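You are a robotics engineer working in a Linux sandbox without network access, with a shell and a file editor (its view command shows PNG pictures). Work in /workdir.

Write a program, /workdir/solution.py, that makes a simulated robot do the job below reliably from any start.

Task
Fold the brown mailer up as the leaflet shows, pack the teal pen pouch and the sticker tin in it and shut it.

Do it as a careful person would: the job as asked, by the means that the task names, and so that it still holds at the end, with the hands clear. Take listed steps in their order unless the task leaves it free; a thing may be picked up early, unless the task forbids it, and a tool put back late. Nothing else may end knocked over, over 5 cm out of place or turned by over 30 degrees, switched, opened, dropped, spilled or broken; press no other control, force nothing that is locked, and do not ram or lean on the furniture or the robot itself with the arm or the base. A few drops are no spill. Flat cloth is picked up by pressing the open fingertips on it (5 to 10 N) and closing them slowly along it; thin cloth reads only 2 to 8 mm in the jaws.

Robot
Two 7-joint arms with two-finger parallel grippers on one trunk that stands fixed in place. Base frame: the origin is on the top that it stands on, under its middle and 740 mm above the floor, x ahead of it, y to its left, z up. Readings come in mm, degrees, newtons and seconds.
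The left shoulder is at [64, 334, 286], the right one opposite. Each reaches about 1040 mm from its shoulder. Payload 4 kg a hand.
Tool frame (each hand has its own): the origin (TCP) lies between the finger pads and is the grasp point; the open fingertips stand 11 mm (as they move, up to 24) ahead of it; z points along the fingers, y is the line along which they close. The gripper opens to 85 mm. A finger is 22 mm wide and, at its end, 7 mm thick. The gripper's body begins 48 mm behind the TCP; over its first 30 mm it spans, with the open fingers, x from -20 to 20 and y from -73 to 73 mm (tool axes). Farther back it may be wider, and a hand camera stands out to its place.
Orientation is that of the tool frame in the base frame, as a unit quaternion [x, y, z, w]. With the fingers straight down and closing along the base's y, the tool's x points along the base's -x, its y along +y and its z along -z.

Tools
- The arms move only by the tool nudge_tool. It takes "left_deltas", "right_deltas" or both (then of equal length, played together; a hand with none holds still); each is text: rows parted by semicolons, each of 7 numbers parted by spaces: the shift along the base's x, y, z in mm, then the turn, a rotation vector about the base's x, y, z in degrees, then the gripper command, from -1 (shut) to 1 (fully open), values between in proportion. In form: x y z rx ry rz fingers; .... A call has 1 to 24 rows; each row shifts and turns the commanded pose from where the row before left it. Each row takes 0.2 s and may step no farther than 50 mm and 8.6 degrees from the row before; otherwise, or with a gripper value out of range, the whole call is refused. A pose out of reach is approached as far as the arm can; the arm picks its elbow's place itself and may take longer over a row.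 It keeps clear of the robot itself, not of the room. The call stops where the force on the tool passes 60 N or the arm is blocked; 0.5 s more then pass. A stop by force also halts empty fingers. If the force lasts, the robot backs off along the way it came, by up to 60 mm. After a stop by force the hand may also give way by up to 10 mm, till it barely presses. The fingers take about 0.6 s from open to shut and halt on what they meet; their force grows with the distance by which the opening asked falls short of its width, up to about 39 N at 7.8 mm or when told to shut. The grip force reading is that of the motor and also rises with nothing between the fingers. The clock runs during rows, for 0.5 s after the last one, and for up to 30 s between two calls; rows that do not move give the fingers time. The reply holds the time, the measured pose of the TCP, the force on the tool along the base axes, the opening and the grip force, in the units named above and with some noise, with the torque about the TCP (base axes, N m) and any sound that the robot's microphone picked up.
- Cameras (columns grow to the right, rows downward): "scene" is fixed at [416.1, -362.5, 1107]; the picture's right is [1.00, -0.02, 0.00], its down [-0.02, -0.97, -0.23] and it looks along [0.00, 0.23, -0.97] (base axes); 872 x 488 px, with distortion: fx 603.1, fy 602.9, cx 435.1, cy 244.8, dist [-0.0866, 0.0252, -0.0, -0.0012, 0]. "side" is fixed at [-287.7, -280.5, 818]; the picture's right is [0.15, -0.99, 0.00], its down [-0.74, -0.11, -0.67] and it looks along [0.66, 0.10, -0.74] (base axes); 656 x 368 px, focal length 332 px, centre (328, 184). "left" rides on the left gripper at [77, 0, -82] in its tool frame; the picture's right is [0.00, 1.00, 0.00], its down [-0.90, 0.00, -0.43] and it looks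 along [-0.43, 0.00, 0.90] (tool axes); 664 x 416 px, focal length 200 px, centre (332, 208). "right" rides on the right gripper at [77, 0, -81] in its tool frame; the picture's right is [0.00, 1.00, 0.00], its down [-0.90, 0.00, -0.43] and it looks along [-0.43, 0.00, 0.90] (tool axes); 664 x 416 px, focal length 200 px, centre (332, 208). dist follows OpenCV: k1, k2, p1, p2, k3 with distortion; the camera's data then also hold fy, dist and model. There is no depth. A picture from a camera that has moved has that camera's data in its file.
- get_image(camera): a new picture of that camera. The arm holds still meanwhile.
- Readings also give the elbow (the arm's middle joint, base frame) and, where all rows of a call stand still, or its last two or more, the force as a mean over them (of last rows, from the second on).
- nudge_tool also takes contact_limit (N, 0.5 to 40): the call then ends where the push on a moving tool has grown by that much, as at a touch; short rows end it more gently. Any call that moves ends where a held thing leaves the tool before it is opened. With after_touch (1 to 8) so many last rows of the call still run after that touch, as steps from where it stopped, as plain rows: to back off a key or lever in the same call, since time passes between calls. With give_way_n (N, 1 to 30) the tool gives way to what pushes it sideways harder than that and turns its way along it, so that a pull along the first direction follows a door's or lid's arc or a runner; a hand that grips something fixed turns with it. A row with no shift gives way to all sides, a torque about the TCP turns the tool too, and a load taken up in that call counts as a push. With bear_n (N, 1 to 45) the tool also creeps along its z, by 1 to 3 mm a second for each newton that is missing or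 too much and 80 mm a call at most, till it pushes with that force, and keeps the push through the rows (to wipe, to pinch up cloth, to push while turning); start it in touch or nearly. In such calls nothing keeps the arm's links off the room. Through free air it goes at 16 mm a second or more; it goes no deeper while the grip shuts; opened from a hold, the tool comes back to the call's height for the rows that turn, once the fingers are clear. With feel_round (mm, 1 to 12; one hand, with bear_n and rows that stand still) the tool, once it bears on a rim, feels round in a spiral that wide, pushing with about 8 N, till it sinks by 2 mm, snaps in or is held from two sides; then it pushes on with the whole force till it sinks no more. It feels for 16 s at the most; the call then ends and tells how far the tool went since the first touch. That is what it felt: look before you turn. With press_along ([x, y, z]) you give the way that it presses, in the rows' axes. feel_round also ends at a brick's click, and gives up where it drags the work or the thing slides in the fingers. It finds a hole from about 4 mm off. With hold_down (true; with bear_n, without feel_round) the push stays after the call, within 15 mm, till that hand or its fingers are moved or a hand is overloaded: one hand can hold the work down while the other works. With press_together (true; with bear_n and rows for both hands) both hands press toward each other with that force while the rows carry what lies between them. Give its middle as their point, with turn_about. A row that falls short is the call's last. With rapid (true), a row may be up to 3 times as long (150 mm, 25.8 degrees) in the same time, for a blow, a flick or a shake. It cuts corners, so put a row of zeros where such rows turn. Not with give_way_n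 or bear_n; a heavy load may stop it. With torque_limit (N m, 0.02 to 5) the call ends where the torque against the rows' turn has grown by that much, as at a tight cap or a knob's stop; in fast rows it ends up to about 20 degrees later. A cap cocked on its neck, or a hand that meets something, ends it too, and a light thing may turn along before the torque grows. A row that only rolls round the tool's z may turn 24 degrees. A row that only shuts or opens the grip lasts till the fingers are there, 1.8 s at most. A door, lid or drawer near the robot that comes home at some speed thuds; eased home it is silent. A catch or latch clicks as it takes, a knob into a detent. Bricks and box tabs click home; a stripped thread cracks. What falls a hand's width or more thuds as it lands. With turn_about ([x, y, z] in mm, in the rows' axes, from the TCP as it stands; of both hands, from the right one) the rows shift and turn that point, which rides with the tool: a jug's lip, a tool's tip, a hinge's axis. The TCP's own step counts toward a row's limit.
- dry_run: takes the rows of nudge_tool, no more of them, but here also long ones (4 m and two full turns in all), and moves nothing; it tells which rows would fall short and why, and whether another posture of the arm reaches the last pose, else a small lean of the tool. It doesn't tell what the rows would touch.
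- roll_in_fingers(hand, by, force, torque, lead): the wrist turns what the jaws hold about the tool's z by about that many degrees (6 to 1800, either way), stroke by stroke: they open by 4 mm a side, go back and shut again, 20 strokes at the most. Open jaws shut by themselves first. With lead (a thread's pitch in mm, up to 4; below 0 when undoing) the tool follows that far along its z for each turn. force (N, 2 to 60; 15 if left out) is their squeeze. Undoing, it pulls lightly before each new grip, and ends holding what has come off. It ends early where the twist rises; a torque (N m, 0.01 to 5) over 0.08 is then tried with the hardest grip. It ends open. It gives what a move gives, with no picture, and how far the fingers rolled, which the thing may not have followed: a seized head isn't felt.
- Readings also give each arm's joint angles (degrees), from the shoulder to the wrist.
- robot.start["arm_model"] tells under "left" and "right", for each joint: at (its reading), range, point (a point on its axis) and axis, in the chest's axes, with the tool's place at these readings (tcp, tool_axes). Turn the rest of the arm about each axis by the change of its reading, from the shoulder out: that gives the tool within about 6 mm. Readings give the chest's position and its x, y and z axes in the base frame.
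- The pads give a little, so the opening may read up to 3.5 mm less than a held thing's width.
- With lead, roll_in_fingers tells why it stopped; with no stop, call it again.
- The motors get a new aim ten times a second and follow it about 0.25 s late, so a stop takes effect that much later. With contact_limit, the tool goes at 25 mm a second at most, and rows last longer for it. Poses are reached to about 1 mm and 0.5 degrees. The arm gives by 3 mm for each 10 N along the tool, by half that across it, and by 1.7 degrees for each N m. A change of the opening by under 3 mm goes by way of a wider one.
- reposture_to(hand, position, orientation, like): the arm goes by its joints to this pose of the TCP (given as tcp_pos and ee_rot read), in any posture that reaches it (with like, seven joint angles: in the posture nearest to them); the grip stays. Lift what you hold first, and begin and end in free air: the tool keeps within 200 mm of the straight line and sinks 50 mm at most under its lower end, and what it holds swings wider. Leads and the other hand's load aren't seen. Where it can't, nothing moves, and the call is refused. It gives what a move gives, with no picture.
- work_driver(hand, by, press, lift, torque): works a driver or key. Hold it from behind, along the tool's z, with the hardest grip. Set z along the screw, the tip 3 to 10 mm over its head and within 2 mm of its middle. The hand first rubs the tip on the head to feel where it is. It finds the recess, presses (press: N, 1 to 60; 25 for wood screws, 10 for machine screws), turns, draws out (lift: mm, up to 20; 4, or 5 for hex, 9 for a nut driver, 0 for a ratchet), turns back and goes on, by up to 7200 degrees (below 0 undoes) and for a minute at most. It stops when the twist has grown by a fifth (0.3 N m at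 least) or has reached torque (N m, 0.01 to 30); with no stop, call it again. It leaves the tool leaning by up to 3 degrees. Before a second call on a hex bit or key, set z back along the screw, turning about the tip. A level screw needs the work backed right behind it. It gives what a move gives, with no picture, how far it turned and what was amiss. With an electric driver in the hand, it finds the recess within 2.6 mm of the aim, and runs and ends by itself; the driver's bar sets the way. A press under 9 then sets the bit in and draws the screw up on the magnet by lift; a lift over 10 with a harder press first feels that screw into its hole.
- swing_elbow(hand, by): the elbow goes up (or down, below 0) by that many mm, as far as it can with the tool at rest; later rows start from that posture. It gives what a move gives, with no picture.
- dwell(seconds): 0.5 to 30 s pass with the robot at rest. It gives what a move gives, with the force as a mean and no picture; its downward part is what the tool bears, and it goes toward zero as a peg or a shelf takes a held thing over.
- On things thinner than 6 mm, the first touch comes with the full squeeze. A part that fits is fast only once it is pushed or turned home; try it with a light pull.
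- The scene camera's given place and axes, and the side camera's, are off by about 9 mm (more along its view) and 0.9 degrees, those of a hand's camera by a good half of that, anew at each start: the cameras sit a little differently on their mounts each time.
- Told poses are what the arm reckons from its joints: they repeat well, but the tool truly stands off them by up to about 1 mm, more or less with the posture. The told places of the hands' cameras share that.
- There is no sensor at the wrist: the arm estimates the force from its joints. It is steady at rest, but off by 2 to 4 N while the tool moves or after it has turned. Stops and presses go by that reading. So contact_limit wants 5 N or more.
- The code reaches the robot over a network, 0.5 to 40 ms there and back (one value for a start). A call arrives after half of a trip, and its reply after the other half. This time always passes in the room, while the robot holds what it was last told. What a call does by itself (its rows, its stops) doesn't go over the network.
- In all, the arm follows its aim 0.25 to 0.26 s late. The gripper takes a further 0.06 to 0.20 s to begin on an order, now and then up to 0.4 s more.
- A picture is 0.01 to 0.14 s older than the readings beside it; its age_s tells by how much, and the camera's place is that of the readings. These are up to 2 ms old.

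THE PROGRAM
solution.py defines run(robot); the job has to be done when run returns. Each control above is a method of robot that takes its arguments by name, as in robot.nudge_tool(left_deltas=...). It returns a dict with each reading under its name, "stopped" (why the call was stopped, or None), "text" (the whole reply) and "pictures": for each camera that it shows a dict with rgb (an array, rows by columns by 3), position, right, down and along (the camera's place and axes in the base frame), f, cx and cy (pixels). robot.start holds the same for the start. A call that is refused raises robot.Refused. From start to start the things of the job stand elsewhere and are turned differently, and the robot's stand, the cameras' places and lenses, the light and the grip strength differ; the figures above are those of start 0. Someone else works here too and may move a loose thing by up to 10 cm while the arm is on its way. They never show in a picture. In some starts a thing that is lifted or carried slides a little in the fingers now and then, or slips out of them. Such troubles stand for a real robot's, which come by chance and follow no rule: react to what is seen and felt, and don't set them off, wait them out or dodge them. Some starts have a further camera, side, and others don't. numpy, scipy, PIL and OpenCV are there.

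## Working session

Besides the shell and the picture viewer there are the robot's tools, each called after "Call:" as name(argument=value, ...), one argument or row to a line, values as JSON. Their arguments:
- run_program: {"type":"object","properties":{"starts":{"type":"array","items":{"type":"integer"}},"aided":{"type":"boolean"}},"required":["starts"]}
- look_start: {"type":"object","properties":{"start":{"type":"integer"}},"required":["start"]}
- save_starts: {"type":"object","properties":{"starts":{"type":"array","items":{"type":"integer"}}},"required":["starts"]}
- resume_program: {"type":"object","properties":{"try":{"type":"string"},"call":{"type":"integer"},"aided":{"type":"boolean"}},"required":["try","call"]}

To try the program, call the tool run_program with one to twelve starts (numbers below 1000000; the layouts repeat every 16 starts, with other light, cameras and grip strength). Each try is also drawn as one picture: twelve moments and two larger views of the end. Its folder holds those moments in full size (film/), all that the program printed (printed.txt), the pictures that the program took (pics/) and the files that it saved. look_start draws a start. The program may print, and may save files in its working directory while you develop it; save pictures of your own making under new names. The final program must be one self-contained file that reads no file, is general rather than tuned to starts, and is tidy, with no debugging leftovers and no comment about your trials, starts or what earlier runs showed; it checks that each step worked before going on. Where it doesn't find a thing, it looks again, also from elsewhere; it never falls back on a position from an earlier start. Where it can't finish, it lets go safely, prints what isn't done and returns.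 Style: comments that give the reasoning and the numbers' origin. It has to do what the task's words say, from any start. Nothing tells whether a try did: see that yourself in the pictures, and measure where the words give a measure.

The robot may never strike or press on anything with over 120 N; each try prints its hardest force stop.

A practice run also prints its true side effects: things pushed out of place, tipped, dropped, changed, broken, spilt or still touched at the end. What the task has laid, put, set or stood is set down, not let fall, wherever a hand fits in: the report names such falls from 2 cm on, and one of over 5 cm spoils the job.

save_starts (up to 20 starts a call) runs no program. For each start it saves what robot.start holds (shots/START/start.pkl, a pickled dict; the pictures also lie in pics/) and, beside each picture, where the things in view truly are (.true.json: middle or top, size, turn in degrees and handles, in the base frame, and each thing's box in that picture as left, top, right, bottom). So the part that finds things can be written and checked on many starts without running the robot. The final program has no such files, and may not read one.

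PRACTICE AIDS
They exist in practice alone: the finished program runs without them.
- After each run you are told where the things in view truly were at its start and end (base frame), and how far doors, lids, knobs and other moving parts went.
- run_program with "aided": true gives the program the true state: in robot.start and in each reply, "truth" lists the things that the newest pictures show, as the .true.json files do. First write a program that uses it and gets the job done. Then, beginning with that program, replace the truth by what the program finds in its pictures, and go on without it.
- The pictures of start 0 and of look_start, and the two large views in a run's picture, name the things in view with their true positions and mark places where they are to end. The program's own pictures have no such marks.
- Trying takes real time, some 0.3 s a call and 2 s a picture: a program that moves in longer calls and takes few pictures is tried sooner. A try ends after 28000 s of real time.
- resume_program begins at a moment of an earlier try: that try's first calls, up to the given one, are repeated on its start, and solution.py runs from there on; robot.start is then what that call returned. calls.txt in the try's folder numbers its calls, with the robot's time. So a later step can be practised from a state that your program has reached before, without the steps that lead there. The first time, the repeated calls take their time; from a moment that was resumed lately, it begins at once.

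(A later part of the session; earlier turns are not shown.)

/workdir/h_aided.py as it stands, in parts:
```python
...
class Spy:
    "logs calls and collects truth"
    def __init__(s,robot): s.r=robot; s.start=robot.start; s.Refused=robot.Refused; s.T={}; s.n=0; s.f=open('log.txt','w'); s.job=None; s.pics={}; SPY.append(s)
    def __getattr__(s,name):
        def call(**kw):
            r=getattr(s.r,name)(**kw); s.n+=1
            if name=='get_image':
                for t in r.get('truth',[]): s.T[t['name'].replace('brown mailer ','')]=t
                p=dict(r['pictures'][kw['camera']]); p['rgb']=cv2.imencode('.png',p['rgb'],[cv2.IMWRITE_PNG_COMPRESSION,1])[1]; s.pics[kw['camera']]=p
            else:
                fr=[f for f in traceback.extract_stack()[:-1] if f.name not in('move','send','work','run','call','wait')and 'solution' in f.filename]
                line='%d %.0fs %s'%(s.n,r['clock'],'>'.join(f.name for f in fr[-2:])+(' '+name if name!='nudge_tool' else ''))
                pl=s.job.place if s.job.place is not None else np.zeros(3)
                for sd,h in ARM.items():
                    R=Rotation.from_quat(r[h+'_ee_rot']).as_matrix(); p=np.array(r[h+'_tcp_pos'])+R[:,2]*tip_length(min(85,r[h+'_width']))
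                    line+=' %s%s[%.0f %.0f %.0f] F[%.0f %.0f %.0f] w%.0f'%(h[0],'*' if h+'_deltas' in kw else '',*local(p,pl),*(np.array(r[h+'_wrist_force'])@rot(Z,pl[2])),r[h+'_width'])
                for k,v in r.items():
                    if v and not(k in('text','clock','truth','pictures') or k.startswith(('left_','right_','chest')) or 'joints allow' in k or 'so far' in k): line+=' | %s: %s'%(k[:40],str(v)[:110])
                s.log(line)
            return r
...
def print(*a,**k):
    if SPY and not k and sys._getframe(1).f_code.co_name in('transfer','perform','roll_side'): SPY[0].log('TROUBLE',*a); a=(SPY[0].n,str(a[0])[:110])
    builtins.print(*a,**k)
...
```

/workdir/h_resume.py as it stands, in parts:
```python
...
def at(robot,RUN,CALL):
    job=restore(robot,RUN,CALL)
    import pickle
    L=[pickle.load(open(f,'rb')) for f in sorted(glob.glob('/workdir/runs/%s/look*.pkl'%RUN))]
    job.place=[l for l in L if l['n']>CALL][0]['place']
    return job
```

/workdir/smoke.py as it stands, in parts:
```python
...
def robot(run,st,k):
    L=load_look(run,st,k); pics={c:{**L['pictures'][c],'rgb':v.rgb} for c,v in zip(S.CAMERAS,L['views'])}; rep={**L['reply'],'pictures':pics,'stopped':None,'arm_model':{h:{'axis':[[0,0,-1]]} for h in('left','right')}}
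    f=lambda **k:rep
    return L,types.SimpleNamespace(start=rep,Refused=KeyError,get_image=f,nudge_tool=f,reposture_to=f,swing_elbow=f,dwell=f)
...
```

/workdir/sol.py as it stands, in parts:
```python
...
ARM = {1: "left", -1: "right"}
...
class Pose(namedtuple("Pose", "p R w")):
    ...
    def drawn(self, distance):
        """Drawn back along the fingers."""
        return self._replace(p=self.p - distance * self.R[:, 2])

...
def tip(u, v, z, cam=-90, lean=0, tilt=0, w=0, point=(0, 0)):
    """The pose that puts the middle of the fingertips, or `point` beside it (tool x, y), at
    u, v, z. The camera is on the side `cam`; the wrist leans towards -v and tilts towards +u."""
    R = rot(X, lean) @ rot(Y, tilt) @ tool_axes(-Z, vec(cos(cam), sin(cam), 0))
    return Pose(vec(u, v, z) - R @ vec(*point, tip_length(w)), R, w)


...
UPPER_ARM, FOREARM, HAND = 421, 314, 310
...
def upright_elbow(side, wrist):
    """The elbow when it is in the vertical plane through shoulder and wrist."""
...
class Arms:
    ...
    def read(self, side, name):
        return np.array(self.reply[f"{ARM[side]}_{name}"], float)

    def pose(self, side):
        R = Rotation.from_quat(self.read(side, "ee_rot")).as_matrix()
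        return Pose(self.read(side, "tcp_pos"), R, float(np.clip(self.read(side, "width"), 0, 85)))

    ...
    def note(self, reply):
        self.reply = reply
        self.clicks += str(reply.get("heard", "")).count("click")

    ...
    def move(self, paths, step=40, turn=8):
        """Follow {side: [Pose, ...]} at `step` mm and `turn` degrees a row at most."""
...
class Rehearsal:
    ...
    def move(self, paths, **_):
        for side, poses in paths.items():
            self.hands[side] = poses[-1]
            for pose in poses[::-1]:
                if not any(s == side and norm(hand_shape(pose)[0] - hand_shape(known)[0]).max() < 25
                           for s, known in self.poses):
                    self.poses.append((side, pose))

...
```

```bash
cd /workdir && sed -n 205,206p runs/054_start305/calls.txt | cut -c1-300; python3 - <<'E'
s=open('/workdir/h_aided.py').read()
s=s.replace("""                for k,v in r.items():
                    if v and not""","""                print(s.n,fr[-1].name if fr else '-',*[x for h in ARM.values() for k in ('tcp_pos','ee_rot','elbow','joint angles') for x in r[h+'_'+k]],file=s.g,flush=True)
                for k,v in r.items():
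                    if v and not""").replace("s.job=None;","s.g=open('joints.txt','w'); s.job=None;")
open('/workdir/h_aided.py','w').write(s)
E
cat > x2.py <<'E'

def run(robot):
    job=at(robot,"054_start305",203); s=1
    def fork(z, w, tilt=0, out=0): return tip(s * (100 + out), -5, z, lean=8, tilt=s * tilt, w=w, point=(0, -s * w / 2))
    def rep(t):
        a=job.arms; print(t,a.read(s,'joint angles').astype(int),a.read(s,'elbow').astype(int),upright_elbow(s,a.pose(s).drawn(HAND).p).astype(int))
    for p in [(125,46,15,110),(48,46,20,110),(49,46,27,84),(50,46,35,58),(46,46,35,30),(46,46,35)]:
        try: job.move({s:[fork(*p)]},step=10)
        except Trouble as e: print(str(e)[:80]); rep(p); break
        rep(p)
    for by in (20,):
        r=job.robot.swing_elbow(hand='left',by=by); job.arms.note(r); rep(by); print(r['stopped'],[ (k,v) for k,v in r.items() if 'elbow' in k])
E
./mk h_aided.py h_resume.py x2.py
```

```text
205 366.7 s nudge_tool
206 367.6 s nudge_tool
```

Call:
resume_program(
  try="054_start305",
  call=203,
  aided=true,
)

```text
start 305: the program ran to its end; ended at 370 s after 5 calls; force stops 0; side effects: order box left back ear is still touched; order box right inner is still touched; picture: runs/055_start305/film.png
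truly, at the start (base frame, mm): brown mailer middle [252.0, -183.0, 2.0], turned 125.0 degrees; teal pen pouch middle [182.0, -568.0, 11.0], turned -44.0 degrees; brown mailer inside top [249.0, -186.0, 3.0], turned 125.0 degrees; sticker tin middle [260.0, 86.0, 9.0], turned 59.0 degrees; brown mailer front wall middle [324.0, -133.0, 2.0], turned to 0.0 degrees (shut 90.0, open 0.0); brown mailer right front ear middle [255.0, -36.0, 2.0], turned to -0.0 degrees (shut 90.0, open 0.0); brown mailer left front ear middle [392.0, -233.0, 2.0], turned to -0.0 degrees (shut 90.0, open 0.0); brown mailer right outer wall middle [178.0, -77.0, 2.0], turned to -0.0 degrees (shut 90.0, open 0.0); brown mailer right wall top middle [158.0, -48.0, 2.0], turned to 0.0 degrees (shut 90.0, open 0.0); brown mailer right inner wall middle [139.0, -20.0, 2.0], turned to 0.0 degrees (shut 90.0, open 0.0); brown mailer left outer wall middle [326.0, -290.0, 2.0], turned to -0.0 degrees (shut 90.0, open 0.0); brown mailer back wall middle [180.0, -234.0, 2.0], turned to -0.0 degrees (shut 90.0, open 0.0); brown mailer left wall top middle [346.0, -319.0, 2.0], turned to -0.0 degrees (shut 90.0, open 0.0); brown mailer right back ear middle [113.0, -134.0, 2.0], turned to 0.0 degrees (shut 90.0, open 0.0); brown mailer left inner wall middle [366.0, -347.0, 2.0], turned to -0.0 degrees (shut 90.0, open 0.0); brown mailer left back ear middle [249.0, -331.0, 2.0], turned to 0.0 degrees (shut 90.0, open 0.0)
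truly, at the end (base frame, mm): brown mailer middle [356.0, -63.0, 2.0], turned 87.0 degrees; teal pen pouch middle [182.0, -568.0, 11.0], turned -44.0 degrees; brown mailer inside top [352.0, -63.0, 3.0], turned 87.0 degrees; sticker tin middle [285.0, 262.0, 9.0], turned -43.0 degrees; brown mailer left back ear middle [320.0, -156.0, 32.0], turned to 92.2 degrees (shut 90.0, open 0.0); brown mailer right wall top middle [362.0, 72.0, 55.0], turned to 57.9 degrees (shut 90.0, open 0.0); brown mailer right inner wall middle [361.0, 50.0, 82.0], turned to 19.7 degrees (shut 90.0, open 0.0); brown mailer left front ear middle [384.0, -160.0, 33.0], turned to 89.8 degrees (shut 90.0, open 0.0); brown mailer left outer wall middle [350.0, -193.0, 2.0], turned to 0.2 degrees (shut 90.0, open 0.0); brown mailer right outer wall middle [361.0, 54.0, 27.0], turned to 52.8 degrees (shut 90.0, open 0.0); brown mailer right front ear middle [393.0, 30.0, 33.0], turned to 89.3 degrees (shut 90.0, open 0.0); brown mailer left wall top middle [348.0, -228.0, 2.0], turned to -0.0 degrees (shut 90.0, open 0.0); brown mailer left lid wing middle [294.0, -171.0, 120.0], turned to 0.2 degrees (shut 90.0, open 0.0); brown mailer right back ear middle [329.0, 34.0, 32.0], turned to 87.1 degrees (shut 90.0, open 0.0); brown mailer right lid wing middle [304.0, 50.0, 120.0], turned to -0.1 degrees (shut 90.0, open 0.0); brown mailer back wall middle [300.0, -61.0, 33.0], turned to 90.3 degrees (shut 90.0, open 0.0)
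truly, parts that move: brown mailer front wall turns from 90 (shut) to 0 (open) degrees: 0 at the start, 0 to 146.9 on the way, 87.5 at the end; brown mailer right front ear turns from 90 (shut) to 0 (open) degrees: -0 at the start, -27.9 to 149.4 on the way, 89.3 at the end; brown mailer left front ear turns from 90 (shut) to 0 (open) degrees: -0 at the start, -27.9 to 150.5 on the way, 89.8 at the end; brown mailer right outer wall turns from 90 (shut) to 0 (open) degrees: -0 at the start, -0 to 88.6 on the way, 52.8 at the end; brown mailer right wall top turns from 90 (shut) to 0 (open) degrees: 0 at the start, -0.3 to 97.8 on the way, 57.9 at the end; brown mailer right inner wall turns from 90 (shut) to 0 (open) degrees: 0 at the start, 0 to 41.7 on the way, 19.7 at the end; brown mailer left outer wall turns from 90 (shut) to 0 (open) degrees: -0 at the start, -0 to 0.2 on the way, 0.2 at the end; brown mailer back wall turns from 90 (shut) to 0 (open) degrees: -0 at the start, -0 to 90.8 on the way, 90.3 at the end
(125, 46, 15, 110) [  3  23 -19 113 -12  46 -11] [229 325 670] [211 278 675]
(48, 46, 20, 110) [ -1  34 -22 119 -16  31  -1] [297 343 632] [276 273 642]
(49, 46, 27, 84) [ -8  38 -29 120 -21  28   4] [313 374 619] [287 277 636]
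stopped in row 2 (left hand): the arm was blocked (upper arm on something outsid
(50, 46, 35, 58) [ -7  38 -31 120 -22  27   4] [314 371 617] [285 270 636]
20 [  7  34  -9 121 -44  34  25] [293 306 635] [285 270 636]
None [('left_elbow', [293.8, 306.0, 635.0]), ('right_elbow', [342.0, -230.0, 580.9])]
```

```bash
cd /workdir && ls && wc -l src/*.py && cat mk
```

```text
__pycache__
data.py
dev.py
e.py
ed.py
fake.py
film.py
fk
h_aided.py
h_resume.py
h_survey.py
kin.py
lg
lib.py
lo
mk
pics
pr
q.py
rooms.pkl
rooms2.pkl
runs
shots
smoke.py
sol.py
solution.py
src
start0
steps.py
stock.py
t1.py
t2.py
tr.py
v
viz.py
x.py
x2.py
y.py
  126 src/10_base.py
  100 src/20_blank.py
  163 src/30_arms.py
  251 src/40_vision.py
  192 src/45_track.py
  244 src/50_plan.py
  327 src/60_stages.py
  521 src/70_job.py
 1924 total
#!/bin/bash
# ./mk [hook.py] : join sources; solution.py = sol.py + hook
cd /workdir; cat src/*.py > sol.py; cat sol.py $@ > solution.py; python3 -c "import solution"
```

```bash
cd /workdir && cat src/10_base.py src/20_blank.py src/30_arms.py
```

```text
"""Fold a roll-end mailer from its flat blank, pack a pouch and a tin, and shut it.

Card springs back, so every crease is overfolded until it stays near its final angle.
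The work is cut into stages. Each is a list of hand moves written in the box's own frame;
a planner picks a place on the table where the stage suits the arms and the room, the box
is moved there, and the hand cameras measure the box's place and creases before and after.

Units are mm, degrees, newtons and seconds. Box frame: the origin is under the middle of
the floor panel, u runs along the box, v towards the lid, z up. The box is worked with its
lid towards the robot, so side +1 (+u) belongs to the left arm and side -1 to the right.
"""
import re
from collections import namedtuple
from contextlib import suppress

import cv2
import numpy as np
from scipy import ndimage
from scipy.spatial.transform import Rotation

# ---------------------------------------------------------------------------- geometry

X, Y, Z = np.eye(3)
SIDES = (1, -1)
ARM = {1: "left", -1: "right"}


class Trouble(Exception):
    """A step did not work; the caller may try it again or give up."""


def vec(*values):
    return np.array(values, float)


def sin(degrees):
    return np.sin(np.radians(degrees))


def cos(degrees):
    return np.cos(np.radians(degrees))


def atan2(y, x):
    return np.degrees(np.arctan2(y, x))


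def wrap(degrees):
    return (degrees + 180) % 360 - 180


def norm(v):
    return np.sqrt(np.einsum("...i,...i", v, v))


def unit(v):
    return v / np.maximum(norm(v), 1e-9)[..., None]


def rot(axis, degrees):
    return Rotation.from_rotvec(unit(axis) * degrees, degrees=True).as_matrix()


def span(first, last, step):
    """Evenly spaced values after `first` up to `last`, at most `step` apart."""
    return np.linspace(first, last, max(1, int(np.ceil(abs(last - first) / step))) + 1)[1:]


def grid(*axes):
    """Every combination of the axes' values, one per row."""
    return np.stack(np.meshgrid(*axes, indexing="ij"), -1).reshape(-1, len(axes)).astype(float)


def placed(points, place):
    """Points (n, 3) of a thing that stands at place = (x, y, yaw), or at each of many places."""
    x, y, yaw = np.moveaxis(np.asarray(place, float), -1, 0)[..., None]
    u, v, z = np.asarray(points, float).T
    c, s = cos(yaw), sin(yaw)
    return np.stack(np.broadcast_arrays(x + c * u - s * v, y + s * u + c * v, z), -1)


def local(points, place):
    """The inverse of `placed`, for one place."""
    return (points - vec(place[0], place[1], 0)) @ rot(Z, place[2])


def tool_axes(z, x):
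    """Tool orientation with the fingers along z and the camera on the side of x."""
    z = unit(z)
    x = unit(x - z * (x @ z))
    return np.c_[x, np.cross(z, x), z]


def tip_length(opening):
    """Fingertips ahead of the TCP: they swing on 57 mm links, from 24 shut to 11 open."""
    return np.sqrt(57.15 ** 2 - (opening / 2 - 5.5) ** 2) - 32.9


class Pose(namedtuple("Pose", "p R w")):
    """A hand's TCP, orientation and opening."""

    def jaws(self, opening):
        return self._replace(w=opening)

    def raised(self, height):
        return self._replace(p=self.p + height * Z)

    def drawn(self, distance):
        """Drawn back along the fingers."""
        return self._replace(p=self.p - distance * self.R[:, 2])

    def at(self, place):
        """From the frame of a thing at `place` to the base frame."""
        return Pose(placed([self.p], place)[0], rot(Z, place[2]) @ self.R, self.w)

    def seen_from(self, place):
        return Pose(local(self.p, place), rot(Z, -place[2]) @ self.R, self.w)


def tip(u, v, z, cam=-90, lean=0, tilt=0, w=0, point=(0, 0)):
    """The pose that puts the middle of the fingertips, or `point` beside it (tool x, y), at
    u, v, z. The camera is on the side `cam`; the wrist leans towards -v and tilts towards +u."""
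    R = rot(X, lean) @ rot(Y, tilt) @ tool_axes(-Z, vec(cos(cam), sin(cam), 0))
    return Pose(vec(u, v, z) - R @ vec(*point, tip_length(w)), R, w)


# ---------------------------------------------------------------------------- the mailer

# The die cut, measured on the flat blank. Creases lie in the middle of the 3 mm card.
HALF_CARD = 1.5
WALL_V, EAR_U, SIDE_U, WING_U = 56.6, 95, 98.3, 87  # creases, from the middle of the floor
WALL, LID = 62.9, 108.8  # height of a wall, depth of the lid
RIM_V = WALL_V + WALL
EAR_END, SIDE_END = 146, 230

Panel = namedtuple("Panel", "parent outward crease outline")


def die_cut():
    """The panels by name, parents first. Outlines run along the cut edges and the creases."""
    def both_halves(half):
        return [(-u, v) for u, v in half[::-1]] + half

    notch = [(10 * sin(a), -RIM_V + 10 * cos(a)) for a in (15, 50, 90)]
    ear = [(EAR_U, 59.5), (EAR_END, 59.5), (EAR_END, 102), (120, 115.5), (EAR_U, 117.5)]
    wing = [(WING_U, 122), (104, 127), (120, 138), (133, 154), (141, 172), (141, 207),
            (WING_U, 225)]
    inner = [(168.1, 54), (SIDE_END, 51), (SIDE_END, 38), (232, 37), (232, 22), (SIDE_END, 21)]
    tuck_v = RIM_V + LID
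    panels = {
        # The floor's angle is to the table: the lid's weight can tip it up about its back edge.
        "floor": Panel(None, -Y, -WALL_V, both_halves([(SIDE_U, -WALL_V), (SIDE_U, WALL_V)])),
        "front": Panel("floor", -Y, WALL_V,
                       both_halves(notch + [(EAR_U, -RIM_V), (EAR_U, -WALL_V)])),
        "back": Panel("floor", Y, WALL_V, both_halves([(EAR_U, WALL_V), (EAR_U, RIM_V)])),
        "lid": Panel("back", Y, RIM_V, both_halves([(WING_U, RIM_V), (WING_U, tuck_v)])),
        "tuck": Panel("lid", Y, tuck_v,
                      both_halves([(83, tuck_v), (83, 266), (80, 276), (73, 283), (63, 286)])),
    }
    for s in SIDES:
        for name, parent, crease, outline in (
                ("front ear", "front", EAR_U, [(u, -v) for u, v in ear]),
                ("back ear", "back", EAR_U, ear),
                ("wing", "lid", WING_U, wing),
                ("outer", "floor", SIDE_U, [(SIDE_U, -58), (161.3, -58), (161.3, 58), (SIDE_U, 58)]),
                ("top", ("outer", s), 161.3, [(161.3, -58), (168.1, -58), (168.1, 58), (161.3, 58)]),
                ("inner", ("top", s), 168.1, inner + [(u, -v) for u, v in inner[::-1]])):
            panels[name, s] = Panel(parent, s * X, crease, [(s * u, v) for u, v in outline])
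    return panels


PANELS = die_cut()
NAMES = list(PANELS)
FLAT = dict.fromkeys(NAMES, 0.0)


def label_map():
    """Each square mm of the flat blank, at [v + 300, u + 300], holds its panel's number."""
    labels = np.full((600, 600), -1, np.int32)
    for number, panel in enumerate(PANELS.values()):
        cv2.fillPoly(labels, [np.int32(np.round(panel.outline)) + 300], number)
    return labels


LABELS = label_map()


def panel_at(points):
    column, row = np.moveaxis(np.clip(points[..., :2] + 300.5, 0, 599).astype(int), -1, 0)
    return LABELS[row, column]


def edge_samples(pitch=7):
    """Points along all panel outlines: panel number, place and outward direction."""
    samples = []
    for number, panel in enumerate(PANELS.values()):
        corners = np.c_[panel.outline, np.full(len(panel.outline), HALF_CARD)]
        sense = np.sign(cv2.contourArea(np.float32(panel.outline), True))
        for a, b in zip(corners, np.roll(corners, -1, 0)):
            count = int(round(norm(b - a) / pitch))
            samples += [(number, a + (b - a) * (k + 0.5) / count, sense * unit(np.cross(b - a, Z)))
                        for k in range(count)]
    return map(np.array, zip(*samples))


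EDGE_PANEL, EDGE_POINT, EDGE_OUT = edge_samples()
EDGE_NEXT = panel_at(EDGE_POINT + 3 * EDGE_OUT)  # the panel across a crease or slit, else -1


def panel_frames(folds):
    """Rotations and shifts that take the panels from the flat blank to the folded box."""
    frames = {None: (np.eye(3), np.zeros(3))}
    for name, panel in PANELS.items():
        R, t = frames[panel.parent]
        turn = rot(np.cross(panel.outward, Z), folds[name])
        pivot = panel.crease * panel.outward + HALF_CARD * Z
        frames[name] = R @ turn, t + R @ (pivot - turn @ pivot)
    return [np.array([frames[name][k] for name in NAMES]) for k in (0, 1)]


def box_edges(folds):
    """The edge samples of the folded box, in the box frame."""
    R, t = panel_frames(folds)
    return np.einsum("nij,nj->ni", R[EDGE_PANEL], EDGE_POINT) + t[EDGE_PANEL]


# ---------------------------------------------------------------------------- the arms

# Lengths between shoulder, elbow, wrist and TCP, from the robot's arm model.
UPPER_ARM, FOREARM, HAND = 421, 314, 310
SHOULDER = {side: vec(60, side * 330, 286) for side in SIDES}
PAD = 11  # half the width of a finger


def hand_balls(opening):
    """Balls (x, y, z, radius; tool frame) that cover a hand. The last one is the wrist."""
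    end = tip_length(opening)
    finger = [(opening / 2 + 4, end - 10, 12), (opening / 2 + 6, end - 30, 14),
              (0.4 * opening + 18, end - 55, 20), (opening / 8 + 40, -60, 23)]
    camera_and_mounts = [(80, 0, -100, 29), (-40, 0, -104, 24), (50, 0, -170, 42)]
    body = [(0, 0, -82, 39), (0, 0, -130, 42), (0, 0, -190, 46), (0, 0, -250, 46),
            (0, 0, -HAND, 52)]
    fingers = [(0, side * y, z, radius) for side in SIDES for y, z, radius in finger]
    return np.array(fingers + camera_and_mounts + body, float)


def hand_shape(pose):
    """Centres and radii of the balls of a hand at `pose`."""
    balls = hand_balls(pose.w)
    return pose.p + balls[:, :3] @ pose.R.T, balls[:, 3]


def upright_elbow(side, wrist):
    """The elbow when it is in the vertical plane through shoulder and wrist."""
    reach = np.clip(norm(wrist - SHOULDER[side]), 150, UPPER_ARM + FOREARM - 1)[..., None]
    along = unit(wrist - SHOULDER[side])
    up = unit(Z - along * along[..., 2:])
    ahead = (UPPER_ARM ** 2 - FOREARM ** 2 + reach ** 2) / (2 * reach)
    return SHOULDER[side] + ahead * along + np.sqrt(UPPER_ARM ** 2 - ahead ** 2) * up


class Arms:
    """Turns paths of poses into rows for nudge_tool and keeps track of the commanded poses."""

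    def __init__(self, robot):
        self.robot = robot
        self.reply = robot.start
        self.aim = {side: self.pose(side) for side in SIDES}
        self.clicks = 0

    def read(self, side, name):
        return np.array(self.reply[f"{ARM[side]}_{name}"], float)

    def pose(self, side):
        R = Rotation.from_quat(self.read(side, "ee_rot")).as_matrix()
        return Pose(self.read(side, "tcp_pos"), R, float(np.clip(self.read(side, "width"), 0, 85)))

    def holds(self, side):
        """Whether the fingers are shut on something thicker than card."""
        return self.aim[side].w == 0 and self.read(side, "width") > 25

    def balls(self, side):
        """Balls (x, y, z, radius) that cover an arm as it stands, with what it holds."""
        pose, elbow = self.pose(side), self.read(side, "elbow")
        centres, radii = hand_shape(pose)
        balls = [np.c_[centres, radii], ball_chain(centres[-1], elbow, 50),
                 ball_chain(elbow, SHOULDER[side], 58)]
        if self.holds(side):
            balls.append(ball_chain(*(pose.p + pose.R @ vec(x, 0, 20) for x in (-45, 45)), 30))
        return np.vstack(balls)

    def note(self, reply):
        self.reply = reply
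        self.clicks += str(reply.get("heard", "")).count("click")

    def sync(self, *sides):
        for side in sides:
            self.aim[side] = self.pose(side).jaws(self.aim[side].w)

    def wait(self, seconds):
        self.note(self.robot.dwell(seconds=seconds))

    def rows(self, paths, step, turn):
        """Cut equally long paths into rows, so that the hands pass their waypoints together."""
        rows, here = [], {side: self.aim[side] for side in paths}
        for poses in zip(*paths.values()):
            goal = dict(zip(paths, poses))
            shift = {s: goal[s].p - here[s].p for s in goal}
            twist = {s: Rotation.from_matrix(goal[s].R @ here[s].R.T).as_rotvec(degrees=True)
                     for s in goal}
            count = max(1, *(max(norm(shift[s]) / step, norm(twist[s]) / turn) for s in goal))
            rows += [{s: Pose(here[s].p + part * shift[s],
                              rot(twist[s], part * norm(twist[s])) @ here[s].R, goal[s].w)
                      for s in goal} for part in span(0, 1, 1.001 / count)]
            here = goal
        return rows

    def send(self, rows, **options):
        """One call of nudge_tool. Returns why it ended early, if it did."""
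        for side in rows[0]:
            lines = []
            for pose in (row[side] for row in rows):
                twist = Rotation.from_matrix(pose.R @ self.aim[side].R.T).as_rotvec(degrees=True)
                numbers = *(pose.p - self.aim[side].p), *twist, np.clip(pose.w / 42.5 - 1, -1, 1)
                lines.append(" ".join(f"{number:.4f}" for number in numbers))
                self.aim[side] = pose
            options[f"{ARM[side]}_deltas"] = "; ".join(lines)
        self.note(self.robot.nudge_tool(**options))
        why = self.reply["stopped"] or "".join(
            f"{key}: {value}" for key, value in self.reply.items() if "out of reach" in key)
        if why:
            self.sync(*SIDES)  # after a stop the robot aims both hands at where they are
        return why

    def move(self, paths, step=40, turn=8):
        """Follow {side: [Pose, ...]} at `step` mm and `turn` degrees a row at most."""
        rows, stops = self.rows(paths, step, turn), 0
        while rows:
            others = {side: self.aim[side] for side in SIDES if side not in rows[0]}
            why = self.send(rows[:24])
            if not why:
                rows = rows[24:]
                continue
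            last = int((re.findall(r"row (\d+)", why) or [min(24, len(rows))])[0]) - 1
            miss = max(norm(self.aim[side].p - pose.p) for side, pose in rows[last].items())
            stops += 1
            # Two stops are harmless: a row that falls just short, and "the held thing left",
            # which card also sets off when it springs from a finger that only pushed it.
            if "out of reach" in why and miss < 15 and stops < 8:
                rows[last] = {side: self.aim[side] if f"{ARM[side]} hand" in why else pose
                              for side, pose in rows[last].items()}
            elif "held thing left" not in why or stops >= 8:
                raise Trouble(why)
            # The other hand gets its aim back, so that it keeps pressing.
            rest = [{**others, **row} for row in rows[last:]]
            rows = self.rows({side: [row[side] for row in rest] for side in SIDES}, 49, 8.5)

    def raise_elbow(self, side):
        """Near its joints' limits an arm swings its elbow out sideways, where walls may be."""
        sag = upright_elbow(side, self.pose(side).drawn(HAND).p)[2] - self.read(side, "elbow")[2]
        if sag > 30:
            self.note(self.robot.swing_elbow(hand=ARM[side], by=float(sag)))

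    def twisted(self, side):
        """An upper arm that passes upright may roll half a turn, which leaves joints near their ends."""
        return abs(self.read(side, "joint angles")[[2, 4]]).max() > 100

    def untwist(self, side, pose):
        """Go by the joints to a pose in free air, with the elbow up and the rolls in mid range."""
        heading = atan2(*(pose.p - SHOULDER[side])[1::-1])
        first_axis = self.robot.start["arm_model"][ARM[side]]["axis"][0]
        self.note(self.robot.reposture_to(
            hand=ARM[side], position=pose.p.tolist(),
            orientation=Rotation.from_matrix(pose.R).as_quat().tolist(),
            like=[float(heading * first_axis[2]), 10, 0, 80, 0, 90, 0]))
        self.sync(side)

    def unfold(self, poses):
        """From any start, rise above the leaflet and go to {side: pose} in a good posture."""
        def high(side):
            out = (self.aim[side].p - SHOULDER[side])[:2]
            x, y = SHOULDER[side][:2] + out * min(1, 520 / norm(out))
            return Pose(vec(x, y, 380), self.aim[side].R, poses[side].w)

        self.move({side: [high(side)] for side in SIDES})
        for side in sorted(SIDES, key=lambda s: s * self.aim[s].p[1]):  # the inner hand first
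            self.untwist(side, poses[side])
```

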